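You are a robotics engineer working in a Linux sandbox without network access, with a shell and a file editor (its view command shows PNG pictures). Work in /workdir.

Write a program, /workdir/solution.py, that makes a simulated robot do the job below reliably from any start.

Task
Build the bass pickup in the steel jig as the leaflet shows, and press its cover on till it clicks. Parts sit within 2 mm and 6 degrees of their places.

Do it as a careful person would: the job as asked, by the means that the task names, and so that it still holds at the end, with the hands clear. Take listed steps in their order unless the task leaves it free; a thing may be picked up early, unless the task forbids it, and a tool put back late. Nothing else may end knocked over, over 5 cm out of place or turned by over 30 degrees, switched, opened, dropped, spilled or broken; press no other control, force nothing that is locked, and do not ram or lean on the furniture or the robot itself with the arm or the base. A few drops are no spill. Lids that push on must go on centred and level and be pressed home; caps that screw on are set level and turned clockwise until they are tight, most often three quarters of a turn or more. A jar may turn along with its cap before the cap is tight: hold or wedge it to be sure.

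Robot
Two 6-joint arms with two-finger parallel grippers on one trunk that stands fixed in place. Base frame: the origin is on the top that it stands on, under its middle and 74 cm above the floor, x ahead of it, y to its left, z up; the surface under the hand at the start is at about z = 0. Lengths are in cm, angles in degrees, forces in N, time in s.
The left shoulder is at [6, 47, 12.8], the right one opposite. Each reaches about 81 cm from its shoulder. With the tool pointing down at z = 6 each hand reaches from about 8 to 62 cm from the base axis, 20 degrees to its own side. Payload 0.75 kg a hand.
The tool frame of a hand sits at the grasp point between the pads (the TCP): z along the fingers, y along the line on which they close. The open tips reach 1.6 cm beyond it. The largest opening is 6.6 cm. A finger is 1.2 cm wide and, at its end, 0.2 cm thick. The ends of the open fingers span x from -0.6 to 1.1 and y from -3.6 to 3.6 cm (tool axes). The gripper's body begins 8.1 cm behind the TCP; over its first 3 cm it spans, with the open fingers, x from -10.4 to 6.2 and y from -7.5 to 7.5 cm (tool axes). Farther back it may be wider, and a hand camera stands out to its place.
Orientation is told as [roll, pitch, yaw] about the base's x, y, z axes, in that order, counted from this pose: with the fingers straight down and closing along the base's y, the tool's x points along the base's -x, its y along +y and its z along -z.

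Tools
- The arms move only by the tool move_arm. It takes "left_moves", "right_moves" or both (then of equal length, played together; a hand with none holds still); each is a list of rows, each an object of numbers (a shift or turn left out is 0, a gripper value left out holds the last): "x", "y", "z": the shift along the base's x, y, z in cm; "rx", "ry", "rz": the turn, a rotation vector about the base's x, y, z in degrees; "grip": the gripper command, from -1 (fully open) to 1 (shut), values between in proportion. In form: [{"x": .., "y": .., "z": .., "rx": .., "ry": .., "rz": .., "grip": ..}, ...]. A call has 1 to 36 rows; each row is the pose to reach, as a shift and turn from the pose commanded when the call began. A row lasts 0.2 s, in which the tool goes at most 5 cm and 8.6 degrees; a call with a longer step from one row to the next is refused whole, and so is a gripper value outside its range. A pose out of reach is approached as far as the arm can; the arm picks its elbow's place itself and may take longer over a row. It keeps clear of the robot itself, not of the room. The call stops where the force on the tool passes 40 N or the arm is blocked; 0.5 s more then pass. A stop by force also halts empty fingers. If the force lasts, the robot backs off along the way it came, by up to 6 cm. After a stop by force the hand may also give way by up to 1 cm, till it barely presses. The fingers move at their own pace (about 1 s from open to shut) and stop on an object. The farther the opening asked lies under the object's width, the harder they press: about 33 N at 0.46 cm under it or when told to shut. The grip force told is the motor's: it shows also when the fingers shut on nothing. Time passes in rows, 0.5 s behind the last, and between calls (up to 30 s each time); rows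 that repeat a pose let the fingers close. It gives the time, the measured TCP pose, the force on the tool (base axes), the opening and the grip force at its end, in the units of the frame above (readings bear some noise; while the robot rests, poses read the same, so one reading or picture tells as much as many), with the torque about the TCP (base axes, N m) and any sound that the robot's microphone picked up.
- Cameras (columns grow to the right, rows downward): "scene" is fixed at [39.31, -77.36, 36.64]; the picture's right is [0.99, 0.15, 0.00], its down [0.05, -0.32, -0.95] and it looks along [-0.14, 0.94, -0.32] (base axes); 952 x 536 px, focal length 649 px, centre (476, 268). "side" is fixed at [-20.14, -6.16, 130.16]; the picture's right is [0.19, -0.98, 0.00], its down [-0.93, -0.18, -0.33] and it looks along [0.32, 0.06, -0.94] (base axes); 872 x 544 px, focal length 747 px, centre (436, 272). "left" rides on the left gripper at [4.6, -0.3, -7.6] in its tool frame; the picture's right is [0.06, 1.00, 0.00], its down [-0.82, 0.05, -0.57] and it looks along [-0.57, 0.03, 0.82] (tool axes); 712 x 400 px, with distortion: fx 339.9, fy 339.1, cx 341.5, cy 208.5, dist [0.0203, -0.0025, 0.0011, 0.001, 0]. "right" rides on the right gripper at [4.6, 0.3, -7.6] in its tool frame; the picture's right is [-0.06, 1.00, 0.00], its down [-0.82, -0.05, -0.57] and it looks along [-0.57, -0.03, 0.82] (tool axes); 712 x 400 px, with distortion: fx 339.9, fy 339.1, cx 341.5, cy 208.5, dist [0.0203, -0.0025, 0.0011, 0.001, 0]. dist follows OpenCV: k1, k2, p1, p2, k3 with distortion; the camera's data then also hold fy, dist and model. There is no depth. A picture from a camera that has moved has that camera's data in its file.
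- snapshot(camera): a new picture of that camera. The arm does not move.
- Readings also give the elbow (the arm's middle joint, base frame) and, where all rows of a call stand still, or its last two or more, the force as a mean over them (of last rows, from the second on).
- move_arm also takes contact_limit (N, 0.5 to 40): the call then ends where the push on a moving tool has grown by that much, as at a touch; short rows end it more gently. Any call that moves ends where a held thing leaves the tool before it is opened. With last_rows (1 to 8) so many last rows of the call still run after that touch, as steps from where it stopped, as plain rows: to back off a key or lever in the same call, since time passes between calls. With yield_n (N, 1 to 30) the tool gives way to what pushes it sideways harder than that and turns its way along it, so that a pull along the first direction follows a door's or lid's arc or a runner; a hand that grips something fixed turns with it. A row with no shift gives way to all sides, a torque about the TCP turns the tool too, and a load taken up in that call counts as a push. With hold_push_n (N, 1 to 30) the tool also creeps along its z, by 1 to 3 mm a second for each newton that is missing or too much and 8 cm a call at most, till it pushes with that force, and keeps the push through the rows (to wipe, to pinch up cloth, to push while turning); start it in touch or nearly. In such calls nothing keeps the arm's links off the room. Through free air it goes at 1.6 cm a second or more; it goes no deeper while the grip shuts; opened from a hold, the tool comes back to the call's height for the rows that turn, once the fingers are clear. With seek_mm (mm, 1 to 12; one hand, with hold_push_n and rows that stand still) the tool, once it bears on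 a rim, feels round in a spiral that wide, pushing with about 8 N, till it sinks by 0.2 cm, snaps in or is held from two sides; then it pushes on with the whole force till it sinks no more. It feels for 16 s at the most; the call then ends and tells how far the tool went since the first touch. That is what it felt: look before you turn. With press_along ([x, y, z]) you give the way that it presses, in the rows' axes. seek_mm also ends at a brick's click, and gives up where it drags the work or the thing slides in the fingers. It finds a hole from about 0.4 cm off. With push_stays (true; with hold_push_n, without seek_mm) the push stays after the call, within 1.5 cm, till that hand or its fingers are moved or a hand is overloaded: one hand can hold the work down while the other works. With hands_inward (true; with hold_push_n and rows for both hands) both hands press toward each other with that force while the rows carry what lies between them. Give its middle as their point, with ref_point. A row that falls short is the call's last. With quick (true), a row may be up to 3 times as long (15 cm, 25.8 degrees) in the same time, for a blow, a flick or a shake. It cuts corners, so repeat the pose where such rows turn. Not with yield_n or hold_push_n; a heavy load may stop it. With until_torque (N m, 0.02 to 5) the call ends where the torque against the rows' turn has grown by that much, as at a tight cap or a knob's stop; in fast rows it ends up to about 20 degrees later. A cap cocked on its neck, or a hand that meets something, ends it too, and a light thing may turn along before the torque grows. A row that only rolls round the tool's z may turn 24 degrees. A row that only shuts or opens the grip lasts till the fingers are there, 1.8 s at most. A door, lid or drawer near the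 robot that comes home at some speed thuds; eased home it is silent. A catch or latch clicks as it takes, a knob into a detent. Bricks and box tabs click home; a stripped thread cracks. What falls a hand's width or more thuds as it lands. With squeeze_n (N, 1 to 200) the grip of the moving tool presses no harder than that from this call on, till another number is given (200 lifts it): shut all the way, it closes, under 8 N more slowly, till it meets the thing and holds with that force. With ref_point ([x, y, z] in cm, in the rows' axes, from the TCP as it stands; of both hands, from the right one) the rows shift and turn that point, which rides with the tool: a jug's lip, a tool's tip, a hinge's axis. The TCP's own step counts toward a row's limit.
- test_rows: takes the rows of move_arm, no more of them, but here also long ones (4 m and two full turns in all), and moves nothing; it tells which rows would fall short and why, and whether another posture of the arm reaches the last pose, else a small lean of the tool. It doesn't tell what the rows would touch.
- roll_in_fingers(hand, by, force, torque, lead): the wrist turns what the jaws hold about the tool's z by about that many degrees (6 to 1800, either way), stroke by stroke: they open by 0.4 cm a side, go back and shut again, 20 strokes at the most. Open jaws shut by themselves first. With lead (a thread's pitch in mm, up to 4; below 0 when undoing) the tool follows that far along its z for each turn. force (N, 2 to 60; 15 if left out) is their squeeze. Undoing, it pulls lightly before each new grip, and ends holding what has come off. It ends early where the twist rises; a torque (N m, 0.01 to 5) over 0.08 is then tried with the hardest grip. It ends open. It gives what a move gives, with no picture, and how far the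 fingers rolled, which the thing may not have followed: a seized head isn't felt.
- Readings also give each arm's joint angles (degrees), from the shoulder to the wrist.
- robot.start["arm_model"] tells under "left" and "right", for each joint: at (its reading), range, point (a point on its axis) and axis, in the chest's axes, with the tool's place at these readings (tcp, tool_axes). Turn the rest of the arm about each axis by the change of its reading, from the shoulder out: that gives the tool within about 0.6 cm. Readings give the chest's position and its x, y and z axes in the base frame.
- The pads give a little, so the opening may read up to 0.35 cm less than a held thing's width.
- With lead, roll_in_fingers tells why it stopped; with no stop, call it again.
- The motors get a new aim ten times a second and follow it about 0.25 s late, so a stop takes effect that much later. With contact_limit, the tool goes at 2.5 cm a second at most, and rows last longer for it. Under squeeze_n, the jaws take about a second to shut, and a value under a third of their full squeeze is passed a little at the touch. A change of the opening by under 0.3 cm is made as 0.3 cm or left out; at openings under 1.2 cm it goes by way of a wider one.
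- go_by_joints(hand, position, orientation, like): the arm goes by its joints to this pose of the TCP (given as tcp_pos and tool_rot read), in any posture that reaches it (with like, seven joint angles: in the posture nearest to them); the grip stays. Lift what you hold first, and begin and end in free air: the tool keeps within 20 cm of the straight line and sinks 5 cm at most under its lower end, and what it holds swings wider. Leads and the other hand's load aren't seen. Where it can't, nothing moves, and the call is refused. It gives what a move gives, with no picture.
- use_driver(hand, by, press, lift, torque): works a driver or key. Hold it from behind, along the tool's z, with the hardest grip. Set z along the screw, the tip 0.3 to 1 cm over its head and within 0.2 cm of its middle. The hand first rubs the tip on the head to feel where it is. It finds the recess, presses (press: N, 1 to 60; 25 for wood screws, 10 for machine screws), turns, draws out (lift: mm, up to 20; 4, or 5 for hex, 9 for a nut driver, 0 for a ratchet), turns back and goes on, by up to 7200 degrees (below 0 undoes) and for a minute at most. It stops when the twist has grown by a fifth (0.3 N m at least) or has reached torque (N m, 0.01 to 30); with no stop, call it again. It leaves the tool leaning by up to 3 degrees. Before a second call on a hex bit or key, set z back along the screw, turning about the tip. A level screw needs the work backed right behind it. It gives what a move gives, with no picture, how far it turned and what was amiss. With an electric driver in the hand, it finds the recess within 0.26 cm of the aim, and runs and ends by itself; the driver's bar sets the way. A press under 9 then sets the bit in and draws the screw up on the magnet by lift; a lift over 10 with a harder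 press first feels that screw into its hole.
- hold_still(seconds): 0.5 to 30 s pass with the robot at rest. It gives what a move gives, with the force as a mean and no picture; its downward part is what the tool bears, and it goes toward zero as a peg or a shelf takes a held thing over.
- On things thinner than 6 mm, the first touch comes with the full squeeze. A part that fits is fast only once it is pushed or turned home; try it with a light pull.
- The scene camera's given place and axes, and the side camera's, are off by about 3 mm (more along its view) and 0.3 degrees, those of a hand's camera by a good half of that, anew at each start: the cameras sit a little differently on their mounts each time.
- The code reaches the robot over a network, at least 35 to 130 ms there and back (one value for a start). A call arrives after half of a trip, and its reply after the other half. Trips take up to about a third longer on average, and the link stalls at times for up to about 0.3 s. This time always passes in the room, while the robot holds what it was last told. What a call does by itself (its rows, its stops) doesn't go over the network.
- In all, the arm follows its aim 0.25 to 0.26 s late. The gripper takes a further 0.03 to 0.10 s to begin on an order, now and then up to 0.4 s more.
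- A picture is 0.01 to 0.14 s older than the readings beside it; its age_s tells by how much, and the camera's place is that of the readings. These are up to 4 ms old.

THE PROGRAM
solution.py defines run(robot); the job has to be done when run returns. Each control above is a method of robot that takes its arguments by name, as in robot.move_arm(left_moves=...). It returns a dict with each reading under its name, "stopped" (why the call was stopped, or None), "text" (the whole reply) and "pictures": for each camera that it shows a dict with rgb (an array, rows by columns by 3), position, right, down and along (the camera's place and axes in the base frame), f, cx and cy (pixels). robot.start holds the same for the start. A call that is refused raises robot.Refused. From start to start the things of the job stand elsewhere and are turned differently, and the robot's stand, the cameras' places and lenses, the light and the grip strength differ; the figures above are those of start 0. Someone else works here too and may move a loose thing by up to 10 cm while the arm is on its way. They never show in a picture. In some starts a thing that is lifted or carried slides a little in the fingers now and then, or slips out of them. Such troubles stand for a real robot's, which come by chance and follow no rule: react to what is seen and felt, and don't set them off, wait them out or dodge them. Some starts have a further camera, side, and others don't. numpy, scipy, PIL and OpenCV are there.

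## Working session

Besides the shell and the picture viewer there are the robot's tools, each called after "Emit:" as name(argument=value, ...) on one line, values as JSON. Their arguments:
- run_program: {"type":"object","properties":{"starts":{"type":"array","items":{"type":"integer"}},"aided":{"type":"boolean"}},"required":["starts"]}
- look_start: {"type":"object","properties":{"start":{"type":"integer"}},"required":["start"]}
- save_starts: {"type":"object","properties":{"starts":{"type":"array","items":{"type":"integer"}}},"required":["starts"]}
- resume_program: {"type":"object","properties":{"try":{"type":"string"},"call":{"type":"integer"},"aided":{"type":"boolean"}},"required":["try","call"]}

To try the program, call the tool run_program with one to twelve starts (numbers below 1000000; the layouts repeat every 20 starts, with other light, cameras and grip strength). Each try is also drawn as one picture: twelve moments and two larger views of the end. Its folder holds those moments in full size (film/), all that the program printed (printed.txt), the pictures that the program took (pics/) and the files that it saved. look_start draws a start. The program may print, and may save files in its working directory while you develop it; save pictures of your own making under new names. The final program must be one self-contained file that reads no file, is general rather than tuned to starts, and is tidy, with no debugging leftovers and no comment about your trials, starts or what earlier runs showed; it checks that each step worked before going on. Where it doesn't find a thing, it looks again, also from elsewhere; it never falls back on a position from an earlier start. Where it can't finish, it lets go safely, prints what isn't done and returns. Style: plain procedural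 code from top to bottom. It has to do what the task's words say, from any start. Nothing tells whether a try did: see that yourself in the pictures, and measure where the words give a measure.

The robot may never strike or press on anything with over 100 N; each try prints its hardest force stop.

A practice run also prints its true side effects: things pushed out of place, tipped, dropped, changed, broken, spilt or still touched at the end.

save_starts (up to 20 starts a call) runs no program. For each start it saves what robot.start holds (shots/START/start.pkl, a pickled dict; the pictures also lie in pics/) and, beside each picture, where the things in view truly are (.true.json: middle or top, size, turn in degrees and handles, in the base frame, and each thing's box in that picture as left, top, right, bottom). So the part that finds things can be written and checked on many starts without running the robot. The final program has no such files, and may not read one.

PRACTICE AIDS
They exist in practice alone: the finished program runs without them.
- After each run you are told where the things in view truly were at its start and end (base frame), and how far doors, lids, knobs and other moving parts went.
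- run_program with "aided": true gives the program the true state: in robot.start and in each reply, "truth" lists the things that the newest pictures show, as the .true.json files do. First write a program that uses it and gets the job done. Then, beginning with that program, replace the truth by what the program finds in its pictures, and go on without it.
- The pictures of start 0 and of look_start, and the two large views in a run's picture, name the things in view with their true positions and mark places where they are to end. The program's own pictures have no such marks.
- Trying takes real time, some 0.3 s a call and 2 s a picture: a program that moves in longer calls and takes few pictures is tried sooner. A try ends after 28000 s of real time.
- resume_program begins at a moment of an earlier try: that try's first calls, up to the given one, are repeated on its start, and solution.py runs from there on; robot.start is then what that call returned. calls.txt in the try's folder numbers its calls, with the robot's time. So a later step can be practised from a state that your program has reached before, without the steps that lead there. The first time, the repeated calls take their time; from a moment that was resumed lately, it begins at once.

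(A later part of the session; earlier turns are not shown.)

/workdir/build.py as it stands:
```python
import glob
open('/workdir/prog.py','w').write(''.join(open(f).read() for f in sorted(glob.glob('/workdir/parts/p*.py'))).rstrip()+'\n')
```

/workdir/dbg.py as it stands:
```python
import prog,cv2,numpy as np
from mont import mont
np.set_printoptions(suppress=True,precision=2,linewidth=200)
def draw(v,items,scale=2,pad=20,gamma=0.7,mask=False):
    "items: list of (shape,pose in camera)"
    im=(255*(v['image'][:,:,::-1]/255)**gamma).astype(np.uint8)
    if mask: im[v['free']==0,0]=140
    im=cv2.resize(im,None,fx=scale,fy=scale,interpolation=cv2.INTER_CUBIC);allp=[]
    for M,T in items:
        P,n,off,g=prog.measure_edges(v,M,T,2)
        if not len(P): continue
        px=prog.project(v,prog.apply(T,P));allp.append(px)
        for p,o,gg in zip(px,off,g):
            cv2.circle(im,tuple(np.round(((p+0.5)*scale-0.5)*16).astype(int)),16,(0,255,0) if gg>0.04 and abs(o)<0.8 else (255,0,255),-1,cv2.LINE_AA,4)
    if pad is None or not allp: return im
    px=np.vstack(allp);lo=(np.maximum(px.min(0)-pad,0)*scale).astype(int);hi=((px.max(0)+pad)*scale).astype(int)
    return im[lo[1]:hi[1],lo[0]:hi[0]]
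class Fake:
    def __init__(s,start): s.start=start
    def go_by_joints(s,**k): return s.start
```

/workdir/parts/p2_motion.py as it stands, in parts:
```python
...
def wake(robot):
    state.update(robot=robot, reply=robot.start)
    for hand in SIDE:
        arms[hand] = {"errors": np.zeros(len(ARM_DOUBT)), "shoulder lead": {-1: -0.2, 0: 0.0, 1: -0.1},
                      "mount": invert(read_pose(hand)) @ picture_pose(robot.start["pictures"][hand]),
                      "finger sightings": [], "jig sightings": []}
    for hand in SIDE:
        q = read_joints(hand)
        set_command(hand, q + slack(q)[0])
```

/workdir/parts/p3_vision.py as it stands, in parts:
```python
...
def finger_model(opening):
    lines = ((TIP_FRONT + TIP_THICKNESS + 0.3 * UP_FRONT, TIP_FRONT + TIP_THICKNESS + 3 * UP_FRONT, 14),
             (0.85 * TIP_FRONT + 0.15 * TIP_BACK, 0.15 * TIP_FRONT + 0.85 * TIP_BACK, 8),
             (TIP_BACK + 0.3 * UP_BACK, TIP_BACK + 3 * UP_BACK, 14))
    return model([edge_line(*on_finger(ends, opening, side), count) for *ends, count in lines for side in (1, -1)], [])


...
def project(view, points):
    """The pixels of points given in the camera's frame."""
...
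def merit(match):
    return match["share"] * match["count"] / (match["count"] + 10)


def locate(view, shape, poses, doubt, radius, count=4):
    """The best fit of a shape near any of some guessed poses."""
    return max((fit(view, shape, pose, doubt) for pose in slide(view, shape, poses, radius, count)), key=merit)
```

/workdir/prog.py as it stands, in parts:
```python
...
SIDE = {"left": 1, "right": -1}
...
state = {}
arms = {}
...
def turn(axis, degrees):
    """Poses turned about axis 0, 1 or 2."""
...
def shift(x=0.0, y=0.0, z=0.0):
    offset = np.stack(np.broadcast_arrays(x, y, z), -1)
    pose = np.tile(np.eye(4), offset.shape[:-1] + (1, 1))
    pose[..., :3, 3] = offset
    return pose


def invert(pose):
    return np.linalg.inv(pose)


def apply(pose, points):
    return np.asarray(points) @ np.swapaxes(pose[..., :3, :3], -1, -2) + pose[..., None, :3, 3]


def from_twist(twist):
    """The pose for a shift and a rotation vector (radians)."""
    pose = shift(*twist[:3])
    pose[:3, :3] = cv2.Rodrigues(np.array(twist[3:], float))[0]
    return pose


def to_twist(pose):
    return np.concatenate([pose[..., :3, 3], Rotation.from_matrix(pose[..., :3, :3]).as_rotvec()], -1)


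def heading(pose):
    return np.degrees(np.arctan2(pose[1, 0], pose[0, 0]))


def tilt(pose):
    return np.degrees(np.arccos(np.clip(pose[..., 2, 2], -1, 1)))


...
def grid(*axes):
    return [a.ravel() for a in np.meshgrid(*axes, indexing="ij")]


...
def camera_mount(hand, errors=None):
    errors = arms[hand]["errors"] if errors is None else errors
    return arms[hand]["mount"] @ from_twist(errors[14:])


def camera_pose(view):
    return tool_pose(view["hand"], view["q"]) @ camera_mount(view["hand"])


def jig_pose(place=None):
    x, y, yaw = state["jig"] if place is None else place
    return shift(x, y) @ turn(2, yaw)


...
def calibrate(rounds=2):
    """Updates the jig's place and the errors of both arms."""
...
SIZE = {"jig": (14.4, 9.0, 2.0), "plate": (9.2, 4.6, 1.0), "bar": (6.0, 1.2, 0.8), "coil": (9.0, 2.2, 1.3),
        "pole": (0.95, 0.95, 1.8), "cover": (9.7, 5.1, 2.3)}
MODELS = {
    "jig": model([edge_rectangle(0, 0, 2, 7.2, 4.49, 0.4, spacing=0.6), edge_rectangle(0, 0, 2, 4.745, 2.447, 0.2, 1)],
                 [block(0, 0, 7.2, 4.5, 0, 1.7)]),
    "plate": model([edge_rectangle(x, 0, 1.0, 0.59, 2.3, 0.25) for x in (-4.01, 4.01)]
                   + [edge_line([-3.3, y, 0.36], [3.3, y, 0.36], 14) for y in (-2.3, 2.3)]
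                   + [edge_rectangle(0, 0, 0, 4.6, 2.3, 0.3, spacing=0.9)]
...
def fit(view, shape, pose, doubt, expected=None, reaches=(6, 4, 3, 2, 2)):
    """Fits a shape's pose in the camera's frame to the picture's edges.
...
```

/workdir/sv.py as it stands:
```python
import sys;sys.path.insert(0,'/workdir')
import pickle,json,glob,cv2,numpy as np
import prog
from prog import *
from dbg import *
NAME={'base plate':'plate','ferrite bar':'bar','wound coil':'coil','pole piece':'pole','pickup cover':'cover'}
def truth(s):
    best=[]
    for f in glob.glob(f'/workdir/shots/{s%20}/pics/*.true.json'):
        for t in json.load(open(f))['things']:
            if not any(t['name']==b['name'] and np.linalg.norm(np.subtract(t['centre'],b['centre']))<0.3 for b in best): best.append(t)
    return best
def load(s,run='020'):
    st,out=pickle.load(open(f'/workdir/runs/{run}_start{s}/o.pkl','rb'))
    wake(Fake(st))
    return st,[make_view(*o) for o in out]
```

View /workdir/tmp/s.png

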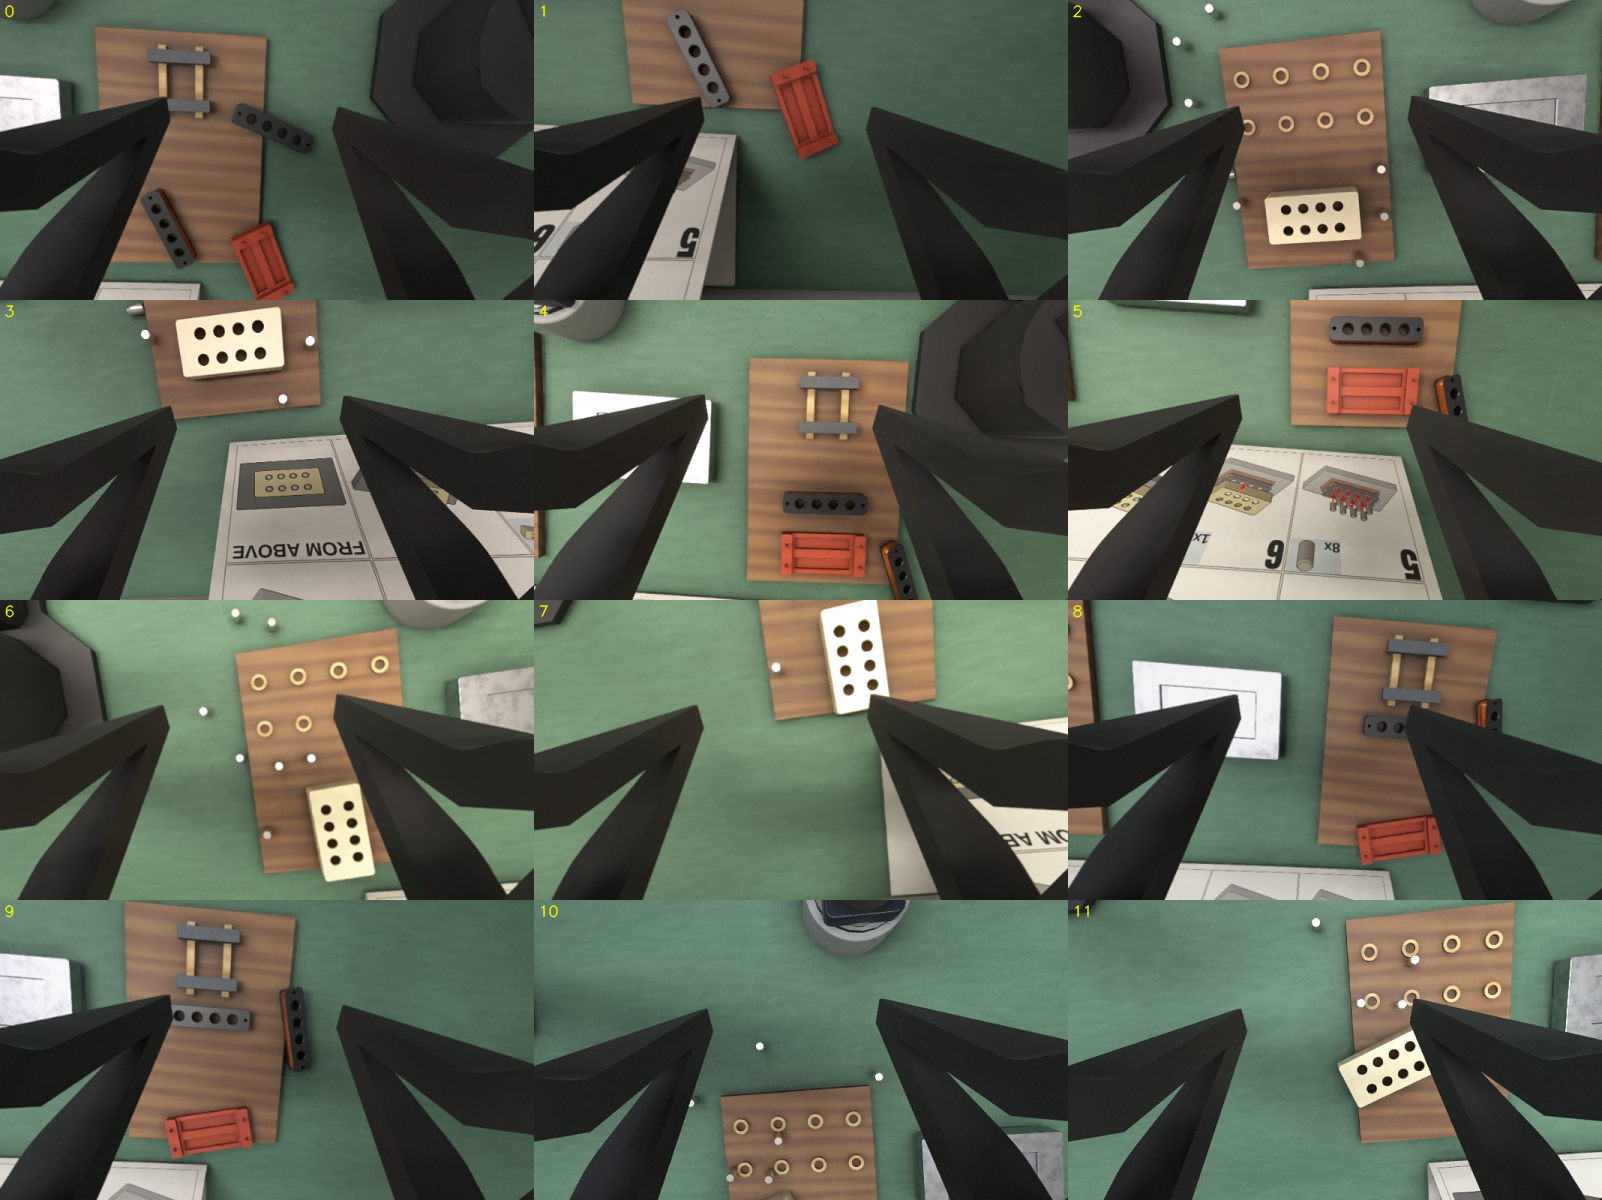

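```bash
cd /workdir; cat > parts/p4_finder.py <<'E'
# ---------------------------------------------------------------- finding things

CELL = 0.25
MAP_X, MAP_Y = np.arange(-6, 64, CELL), np.arange(-52, 52, CELL)
BOARD, RACK = 0.9, 1.6
LEAFLET_LEAN = 0.65
COLOUR = {"jig": "steel", "plate": "red", "cover": "pale", "coil": "dull", "bar": "dull"}
HALF_TURN = turn(2, 180)


def colours(view):
    """Masks of the kinds of surface in a view, judged against the table's green."""
    if "colours" not in view["cache"]:
        logs = np.log(cv2.GaussianBlur(view["image"], (0, 0), 1.0) + 6)
        tone = np.dstack([logs[..., 0] - logs[..., 1], logs[..., 2] - logs[..., 1], logs[..., 1]])
        table = (tone[..., 0] < -0.1) & (tone[..., 0] + tone[..., 1] < -0.27) & (view["free"] > 0)
        if table.sum() > 4000:
            arms[view["hand"]]["table tone"] = np.median(tone[table], 0)
        red, blue, light = np.moveaxis(tone - arms[view["hand"]]["table tone"], -1, 0)
        grey = (blue > 0.09) & (red > 0.1) & (red < 0.45)
        view["cache"]["colours"] = {
            "wood": (red > 0.42) & (red < 0.66) & (blue < 0.06) & (blue > -0.25),
            "red": (red > 0.72) & (blue > -0.27),
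            "steel": grey & (light > -0.3),
            "dull": (grey & (light < 0.45)) | ((light < -0.9) & (red > 0.1)),
            "pale": (red > 0.17) & (red < 0.42) & (blue > -0.15) & (light > 0.1)}
    return view["cache"]["colours"]


def top_view(view, colour, height):
    """A map of a level plane: 1 where it shows that colour, -1 where another, 0 where it is not seen."""
    x, y = grid(MAP_X, MAP_Y)
    seen = apply(invert(camera_pose(view)), np.c_[x, y, np.full(len(x), height)])
    pixels = project(view, seen)
    pixels[(seen[:, 2] < 3) | (np.linalg.norm(seen, axis=1) > 48)] = -9
    signs = ((colours(view)[colour] * 2.0 - 1) * view["free"]).astype(np.float32)
    return cv2.remap(signs, pixels.reshape(len(MAP_X), -1, 2).astype(np.float32), None, cv2.INTER_LINEAR)


def on_plane(view, pixels, height):
    """Where the rays through some pixels meet a level plane."""
    camera = camera_pose(view)
    matrix = np.array([[view["focal"][0], 0, view["centre"][0]], [0, view["focal"][1], view["centre"][1]], [0, 0, 1]])
    flat = cv2.undistortPoints(np.reshape(pixels, (-1, 1, 2)).astype(float), matrix, np.array(view["dist"], float))[:, 0]
    rays = np.c_[flat, np.ones(len(flat))] @ camera[:3, :3].T
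    return camera[:3, 3] + rays * (height - camera[2, 3]) / np.minimum(rays[:, 2:], -1e-3)


def rectangles(view, kind, count):
    """The places and headings at which a patch of a part's colour and outline shows best."""
    length, width, height = SIZE[kind]
    plane = top_view(view, COLOUR[kind], {"jig": 0, "bar": RACK}.get(kind, 0.6) + height)
    plane[MAP_X > state["leaflet"]] = 0
    rows, columns = np.nonzero(plane > 0.5)
    if len(rows) * CELL ** 2 < 0.3 * length * width:
        return []
    reach = int(length / 2 / CELL) + 10
    top, left = max(rows.min() - reach, 0), max(columns.min() - reach, 0)
    plane = plane[top:rows.max() + reach, left:columns.max() + reach]
    x, y = np.mgrid[-reach:reach + 1, -reach:reach + 1] * CELL
    yaws, scores = np.arange(0, 180, 7.5), []
    for angle in np.radians(yaws):
        beyond = np.maximum(abs(x * np.cos(angle) + y * np.sin(angle)) - length / 2,
                            abs(y * np.cos(angle) - x * np.sin(angle)) - width / 2)
        inside, around = beyond < 0, (beyond > 0.2) & (beyond < 0.8)
        kernel = 0.6 * inside / inside.sum() - 0.4 * around / around.sum()
        scores.append(cv2.filter2D(plane, -1, kernel.astype(np.float32), borderType=cv2.BORDER_CONSTANT))
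    best, yaw = np.max(scores, 0), yaws[np.argmax(scores, 0)]
    peaks = np.argwhere((best == cv2.dilate(best, np.ones((9, 9)))) & (best > 0.42))
    return [(MAP_X[top + i], MAP_Y[left + j], yaw[i, j]) for i, j in sorted(peaks, key=lambda at: -best[tuple(at)])[:count]]


def resting_poses(kind, x, y, yaw):
    """The ways in which a part may lie there: flat, or tipped over the edge of a board."""
    flat = {"jig": (0,), "bar": (0, BOARD, RACK)}.get(kind, (0, BOARD))
    tips = () if kind == "jig" else (-30, -14, 14, 30) if kind == "coil" else (-13, 13)
    middle = SIZE[kind][2] / 2
    return [shift(x, y, z + middle) @ lean @ turn(2, yaw + twist) @ shift(z=-middle)
            for z, lean in [(z, np.eye(4)) for z in flat] + [(0.8, turn(axis, tip)) for axis in (0, 1) for tip in tips]
            for twist in (-4, 0, 4)]


def spread_of(view, match):
    """How far a fitted pose may be off: by the fit itself and by the arm's errors."""
    floor = 0.02 + 0.004 * np.linalg.norm(match["pose"][:3, 3])
    return np.linalg.inv(match["knowledge"]) + np.diag([floor] * 3 + [0.008] * 3) ** 2


def spot_parts(view, kind):
    """The fits of all parts of a kind that show clearly in a view."""
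    to_camera, found = invert(camera_pose(view)), []
    for x, y, yaw in rectangles(view, kind, 4 if COLOUR[kind] == "dull" else 2):
        poses = [to_camera @ pose for pose in resting_poses(kind, x, y, yaw)]
        radius = int(np.clip(550 / poses[0][2, 3], 14, 44))
        match = locate(view, MODELS[kind], poses, [1, 1, 0.8, 0.25, 0.25, 0.2], radius, 6)
        if match["share"] > 0.5 and match["count"] > 0.35 * len(MODELS[kind]["edges"]):
            found.append(match)
    return found


def spot_poles(view):
    """The fits of the end faces of all standing poles in a view."""
    to_camera, found = invert(camera_pose(view)), []
    mask = cv2.morphologyEx(colours(view)["steel"] * view["free"], cv2.MORPH_OPEN, np.ones((3, 3)))
    _, _, stats, middles = cv2.connectedComponentsWithStats(mask)
    for area, point in zip(stats[1:, 4], on_plane(view, middles, 2.25)[1:]):
        pose = to_camera @ shift(*point) @ shift(z=-1.8)
        scale = view["focal"][0] / max(pose[2, 3] - 1.5, 3)
        if scale > 7 and 0.15 < area / scale ** 2 < 2.5:
            match = locate(view, MODELS["pole"], [pose], [1, 1, 0.6, 0.02, 0.02, 0.01], int(0.7 * scale), 2)
            if match["share"] > 0.7 and match["count"] >= 18:
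                found.append(match)
    return found


def middle_of(thing):
    return (thing["pose"] @ [0, 0, SIZE[thing["kind"]][2] / 2, 1])[:3]


def covers(thing, point, margin):
    """Whether a point lies over a thing's outline."""
    local = invert(thing["pose"]) @ [*point[:2], middle_of(thing)[2], 1]
    return np.all(abs(local[:2]) < np.array(SIZE[thing["kind"]][:2]) / 2 + margin)


def update(thing, pose, spread):
    """Merges a new measurement into what is known of a thing, or starts afresh if the two disagree."""
    if pose[:3, 0] @ thing["pose"][:3, 0] < 0:
        flip = np.diag([-1.0, -1, 1] * 2)
        pose, spread = pose @ HALF_TURN, flip @ spread @ flip
    change = to_twist(invert(thing["pose"]) @ pose)
    weight = np.linalg.inv(thing["spread"] + spread)
    if change @ weight @ change > 30:
        thing.update(pose=pose, spread=spread)
        return
    gain = thing["spread"] @ weight
    thing.update(pose=thing["pose"] @ from_twist(gain @ change),
                 spread=(np.eye(6) - gain) @ thing["spread"] + np.diag([0.04] * 3 + [0.004] * 3) ** 2)


def notice(view, kinds):
    """Adds the loose parts that show in a view to the list of things."""
    camera, things = camera_pose(view), state["things"]
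    jig = {"kind": "jig", "pose": jig_pose()}
    for kind in kinds:
        for match in spot_poles(view) if kind == "pole" else spot_parts(view, kind):
            new = {"kind": kind, "pose": camera @ match["pose"], "spread": spread_of(view, match), "merit": merit(match)}
            middle = middle_of(new)
            if not -0.8 < middle[2] - SIZE[kind][2] / 2 < 2.6 or middle[0] > state["leaflet"] or covers(jig, middle, 0.5) \
                    or any(covers(thing, middle, 0) for thing in things if SIZE[thing["kind"]][0] > SIZE[kind][0]):
                continue
            same = [thing for thing in things if thing["kind"] == kind and covers(thing, middle, 0.6)]
            if not same:
                things.append(new)
            elif new["merit"] > 0.8 * same[0]["merit"]:
                update(same[0], new["pose"], new["spread"])
                same[0]["merit"] = max(same[0]["merit"], new["merit"])


def map_table(views):
    """Finds the two boards and the foot of the leaflet that leans behind the jig."""
    square = np.ones((5, 5), np.uint8)
    paper = sum(cv2.morphologyEx(((top_view(view, "steel", 0) > 0.5) | (top_view(view, "pale", 0) > 0.5)).astype(np.uint8),
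                                 cv2.MORPH_OPEN, square) for view in views) > 0
    paper[MAP_X < state["jig"][0] + 8] = False
    paper[:, abs(MAP_Y - state["jig"][1]) > 9] = False
    rows = np.flatnonzero(paper.sum(1) * CELL > 8)
    state["leaflet"] = MAP_X[rows[0]] - CELL if len(rows) else MAP_X[-1]
    planes = np.array([top_view(view, "wood", BOARD) for view in views])
    wood = ((planes > 0.5).sum(0) > 0.4 * (planes != 0).sum(0)) & (MAP_X < state["leaflet"])[:, None]
    wood = cv2.morphologyEx(cv2.morphologyEx(wood.astype(np.uint8), cv2.MORPH_OPEN, square), cv2.MORPH_CLOSE, square)
    state["boards"] = []
    for side in (1, -1):
        rows, columns = np.nonzero(wood * ((MAP_Y - state["jig"][1]) * side > 0))
        if len(rows) * CELL ** 2 > 50:
            middle, size, yaw = cv2.minAreaRect(np.c_[MAP_X[rows], MAP_Y[columns]].astype(np.float32))
            state["boards"].append((shift(*middle) @ turn(2, yaw), np.array(size) / 2 + CELL / 2))


def weight_of(match, length, angle):
    spread = np.linalg.inv(match["knowledge"]) + np.diag([length] * 3 + [angle] * 3) ** 2
    return np.linalg.cholesky(np.linalg.inv(spread)).T


def sight_fingers(view):
    """Measures how the camera sits on the hand from the fingers' edges."""
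    open_view = dict(view, free=np.ones_like(view["free"]))
    match = fit(open_view, finger_model(view["opening"]), invert(camera_mount(view["hand"])),
                [0.3, 0.3, 0.4, 0.005, 0.005, 0.005], reaches=(14, 10, 6, 4, 3, 2, 2))
    if match["share"] > 0.4:
        arms[view["hand"]]["finger sightings"].append((match["pose"], weight_of(match, 0.03, 0.01)))


def sight_jig(view):
    """Looks for the empty jig in a view and, if it shows, improves the calibration with it."""
    for match in sorted(spot_parts(view, "jig"), key=merit)[-1:]:
        pose = camera_pose(view) @ match["pose"]
        if abs(pose[2, 3]) > 3 or tilt(pose) > 12:
            return False
        if "jig" not in state:
            state["jig"] = np.array([pose[0, 3], pose[1, 3], heading(pose) % 180])
        if np.linalg.norm(pose[:2, 3] - state["jig"][:2]) > 7:
            return False
        if pose[:3, 0] @ jig_pose()[:3, 0] < 0:
            match = fit(view, MODELS["jig"], match["pose"] @ HALF_TURN, [1, 1, 1, 0.2, 0.2, 0.2], reaches=(2, 2))
        arms[view["hand"]]["jig sightings"].append((view["q"], match["pose"], weight_of(match, 0.03, 0.002)))
        calibrate()
        return True
    return False


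E
python3 - <<'E'
import re
p='/workdir/parts/p2_motion.py';s=open(p).read()
s=s.replace('state.update(robot=robot, reply=robot.start)','state.clear()\n    state.update(robot=robot, reply=robot.start, things=[], built=[], boards=[], leaflet=MAP_X[-1])')
s=s.replace('"finger sightings": [], "jig sightings": []}','"finger sightings": [], "jig sightings": [], "table tone": np.array([-0.24, -0.2, 4.7])}')
open(p,'w').write(s)
E
python3 build.py; cat > t7.py <<'E'
from sv import *
import time
JX={3:(20,3),6:(15,-2),8:(30,8),10:(35,8),13:(15,8),14:(30,13)}
for s in map(int,sys.argv[1:]):
    st,V=load(s);t0=time.time()
    for v in V[1::6]: sight_fingers(v)
    ok=[sight_jig(v) for v in V]
    print('start',s,'jig',state.get('jig'),JX[s],[i for i,o in enumerate(ok) if o],round(time.time()-t0,1))
    for h in SIDE: print('  ',h,arms[h]['errors'][:8],arms[h]['errors'][14:17])
    map_table(V);print('  leaflet',state['leaflet']-JX[s][0],[(b[0][:2,3]-JX[s],round(heading(b[0])),b[1]*2) for b in state['boards']])
    for k in ('cover','plate','coil','bar','pole'):
        for v in V: notice(v,[k])
    T=[t for t in truth(s) if t['name'] in NAME];used=set()
    for th in state['things']:
        m=middle_of(th)+[0,0,0.4 if th['kind']=='plate' else 0]
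        c=[(np.linalg.norm(m-t['centre']),i) for i,t in enumerate(T) if NAME[t['name']]==th['kind']]
        d,i=min(c)
        if d<3: used.add(i)
        print('   ',th['kind'],m-T[i]['centre'] if d<3 else ('FALSE',m),'yaw',round((heading(th['pose'])-T[i]['yaw']+90)%180-90) if th['kind']!='pole' else '','tilt',round(float(tilt(th['pose']))),T[i]['tilt'],'merit %.2f'%th['merit'])
    print('   missed',[(t['name'],t['centre'],t['tilt']) for i,t in enumerate(T) if i not in used],round(time.time()-t0,1))
E
python3 t7.py 3 6
```

```text
start 3 jig [20.14  2.98 90.17] (20, 3) [2, 3, 8, 9] 2.4
   left [ 0.63  0.5  -0.6  -2.15 -0.44  2.71  0.01 -0.01] [ 0.03  0.01 -0.09]
   right [-0.25 -0.09 -0.04  0.45  0.99  0.03  0.    0.  ] [ 0.01 -0.09  0.01]
  leaflet 17.5 [(array([ 2.25, 20.25]), 90, array([17.25, 25.25])), (array([  2.75, -18.59]), 88, array([17.23, 25.45]))]
    cover [-0.2   0.8   0.02] yaw 0 tilt 8 7 merit 0.95
    plate [ 0.31 -0.02  0.13] yaw 1 tilt 9 10 merit 0.92
    coil ('FALSE', array([ 6.37, 37.79,  1.63])) yaw 90 tilt 27 0 merit 0.50
    coil ('FALSE', array([13.87, 41.58,  1.42])) yaw -44 tilt 6 0 merit 0.59
    coil ('FALSE', array([15.51, 46.02,  1.34])) yaw 1 tilt 21 0 merit 0.58
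    coil ('FALSE', array([ 4.37, 41.19,  1.83])) yaw 6 tilt 30 0 merit 0.51
    coil [ 0.1   0.01 -0.04] yaw 0 tilt 1 0 merit 0.87
    coil [ 0.34 -0.45 -0.45] yaw 1 tilt 3 0 merit 0.92
    coil ('FALSE', array([ 6.57, 35.56,  1.21])) yaw -90 tilt 29 0 merit 0.55
    coil ('FALSE', array([ 9.67, 42.11,  1.28])) yaw -27 tilt 30 0 merit 0.54
    coil ('FALSE', array([  5.85, -49.34,   1.43])) yaw 88 tilt 29 0 merit 0.51
    coil ('FALSE', array([1.15, 1.5 , 1.38])) yaw 4 tilt 33 0 merit 0.49
    coil ('FALSE', array([  5.36, -32.81,   1.51])) yaw 85 tilt 24 0 merit 0.61
    coil ('FALSE', array([ 10.81, -38.58,   1.6 ])) yaw 12 tilt 29 0 merit 0.53
    coil ('FALSE', array([ -0.2 , -40.97,   1.76])) yaw -5 tilt 35 0 merit 0.49
    bar [ 0.19 -0.24  0.13] yaw -1 tilt 7 0 merit 0.83
    bar [ 0.26 -0.09 -0.29] yaw 0 tilt 10 0 merit 0.88
    bar [ 2.01 -0.4  -0.21] yaw 0 tilt 12 0 merit 0.73
    bar ('FALSE', array([18.53, 10.79,  1.59])) yaw -89 tilt 6 0 merit 0.76
    bar ('FALSE', array([ 12.88, -39.3 ,   2.14])) yaw 43 tilt 13 0 merit 0.70
    bar ('FALSE', array([  6.37, -34.95,  -0.17])) yaw -88 tilt 15 0 merit 0.77
    bar ('FALSE', array([  2.82, -38.88,   0.63])) yaw -49 tilt 3 0 merit 0.56
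    bar ('FALSE', array([2.7 , 5.45, 1.07])) yaw 25 tilt 6 0 merit 0.60
    bar ('FALSE', array([  4.24, -34.17,   0.59])) yaw 82 tilt 17 0 merit 0.72
    bar ('FALSE', array([ 35.65, -11.96,   1.33])) yaw -5 tilt 18 0 merit 0.69
    bar ('FALSE', array([20.61, 12.04,  0.15])) yaw -86 tilt 7 0 merit 0.57
    pole [ 0.13 -0.69 -0.7 ] yaw  tilt 0 0 merit 0.71
    pole [ 0.13 -0.65 -0.73] yaw  tilt 0 0 merit 0.71
    pole [-0.58  1.32 -0.19] yaw  tilt 0 0 merit 0.71
    pole [-0.55  1.19 -0.02] yaw  tilt 0 0 merit 0.71
    pole [-0.47  1.22  0.07] yaw  tilt 0 0 merit 0.71
    pole [-0.36  0.92 -0.59] yaw  tilt 0 0 merit 0.71
    pole [-0.31  0.85 -0.51] yaw  tilt 0 0 merit 0.71
    pole [-0.61  1.46 -0.08] yaw  tilt 0 0 merit 0.65
    pole [-0.31  1.06 -0.32] yaw  tilt 0 0 merit 0.71
   missed [('pole piece', [27.9, -7.2, 0.5], 90)] 14.1
start 6 jig [15.21 -1.22 89.56] (15, -2) [2, 8] 2.7
   left [ 0.46 -0.02 -0.18 -2.29 -0.4   0.7   0.    0.  ] [ 0.18 -0.01 -0.09]
   right [ 0.32  0.05 -0.09 -0.13  0.02  0.85  0.    0.  ] [ 0.   -0.1  -0.04]
  leaflet 16.75 [(array([ 2.38, 19.5 ]), 90, array([17.25, 25.5 ])), (array([  1.12, -19.62]), 90, array([18. , 25.5]))]
    cover [-0.83  0.24  0.34] yaw 1 tilt 2 0 merit 0.95
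    plate [-0.19  0.38  0.3 ] yaw 0 tilt 12 12 merit 0.90
    coil [0.08 0.71 0.33] yaw 0 tilt 8 9 merit 0.76
    coil [-1.31  0.    0.63] yaw 1 tilt 2 0 merit 0.90
    coil ('FALSE', array([ 6.82, 36.82,  1.37])) yaw -70 tilt 42 9 merit 0.49
    coil ('FALSE', array([  4.92, -35.75,   1.47])) yaw -27 tilt 37 0 merit 0.53
    bar [ 0.28  1.35 -1.12] yaw 0 tilt 10 0 merit 0.85
    bar [ 0.03  1.23 -0.61] yaw -3 tilt 16 0 merit 0.90
    bar ('FALSE', array([15.41, 45.84,  1.35])) yaw -1 tilt 8 0 merit 0.60
    bar ('FALSE', array([13.06, 40.89,  1.64])) yaw -46 tilt 4 0 merit 0.57
    bar ('FALSE', array([26.69, 18.31,  0.78])) yaw -61 tilt 19 0 merit 0.72
    bar ('FALSE', array([ 31.7 , -18.71,   1.99])) yaw 3 tilt 20 0 merit 0.76
    bar ('FALSE', array([ 11.75, -39.43,   1.3 ])) yaw 48 tilt 12 0 merit 0.67
    bar ('FALSE', array([ 3.49, -0.37,  2.01])) yaw 1 tilt 5 0 merit 0.52
    bar [-1.62  0.67 -0.7 ] yaw 1 tilt 11 0 merit 0.84
    bar [-1.24  0.29  0.11] yaw 1 tilt 5 0 merit 0.86
    pole [-0.98  0.19  0.14] yaw  tilt 0 0 merit 0.71
    pole [-0.63  0.18  0.59] yaw  tilt 0 0 merit 0.71
    pole [-0.76  0.23 -0.04] yaw  tilt 0 0 merit 0.71
    pole [-0.66 -0.38  0.49] yaw  tilt 0 0 merit 0.71
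    pole [-0.76 -0.05 -0.18] yaw  tilt 0 0 merit 0.71
    pole [-0.84  0.04 -0.  ] yaw  tilt 0 0 merit 0.71
    pole [-0.91  0.39  0.07] yaw  tilt 0 0 merit 0.71
    pole [0.24 1.03 0.8 ] yaw  tilt 0 90 merit 0.53
    pole [-0.48 -0.91 -0.5 ] yaw  tilt 0 0 merit 0.71
    pole [-1.24  1.43 -0.57] yaw  tilt 0 0 merit 0.71
   missed [] 12.9
```

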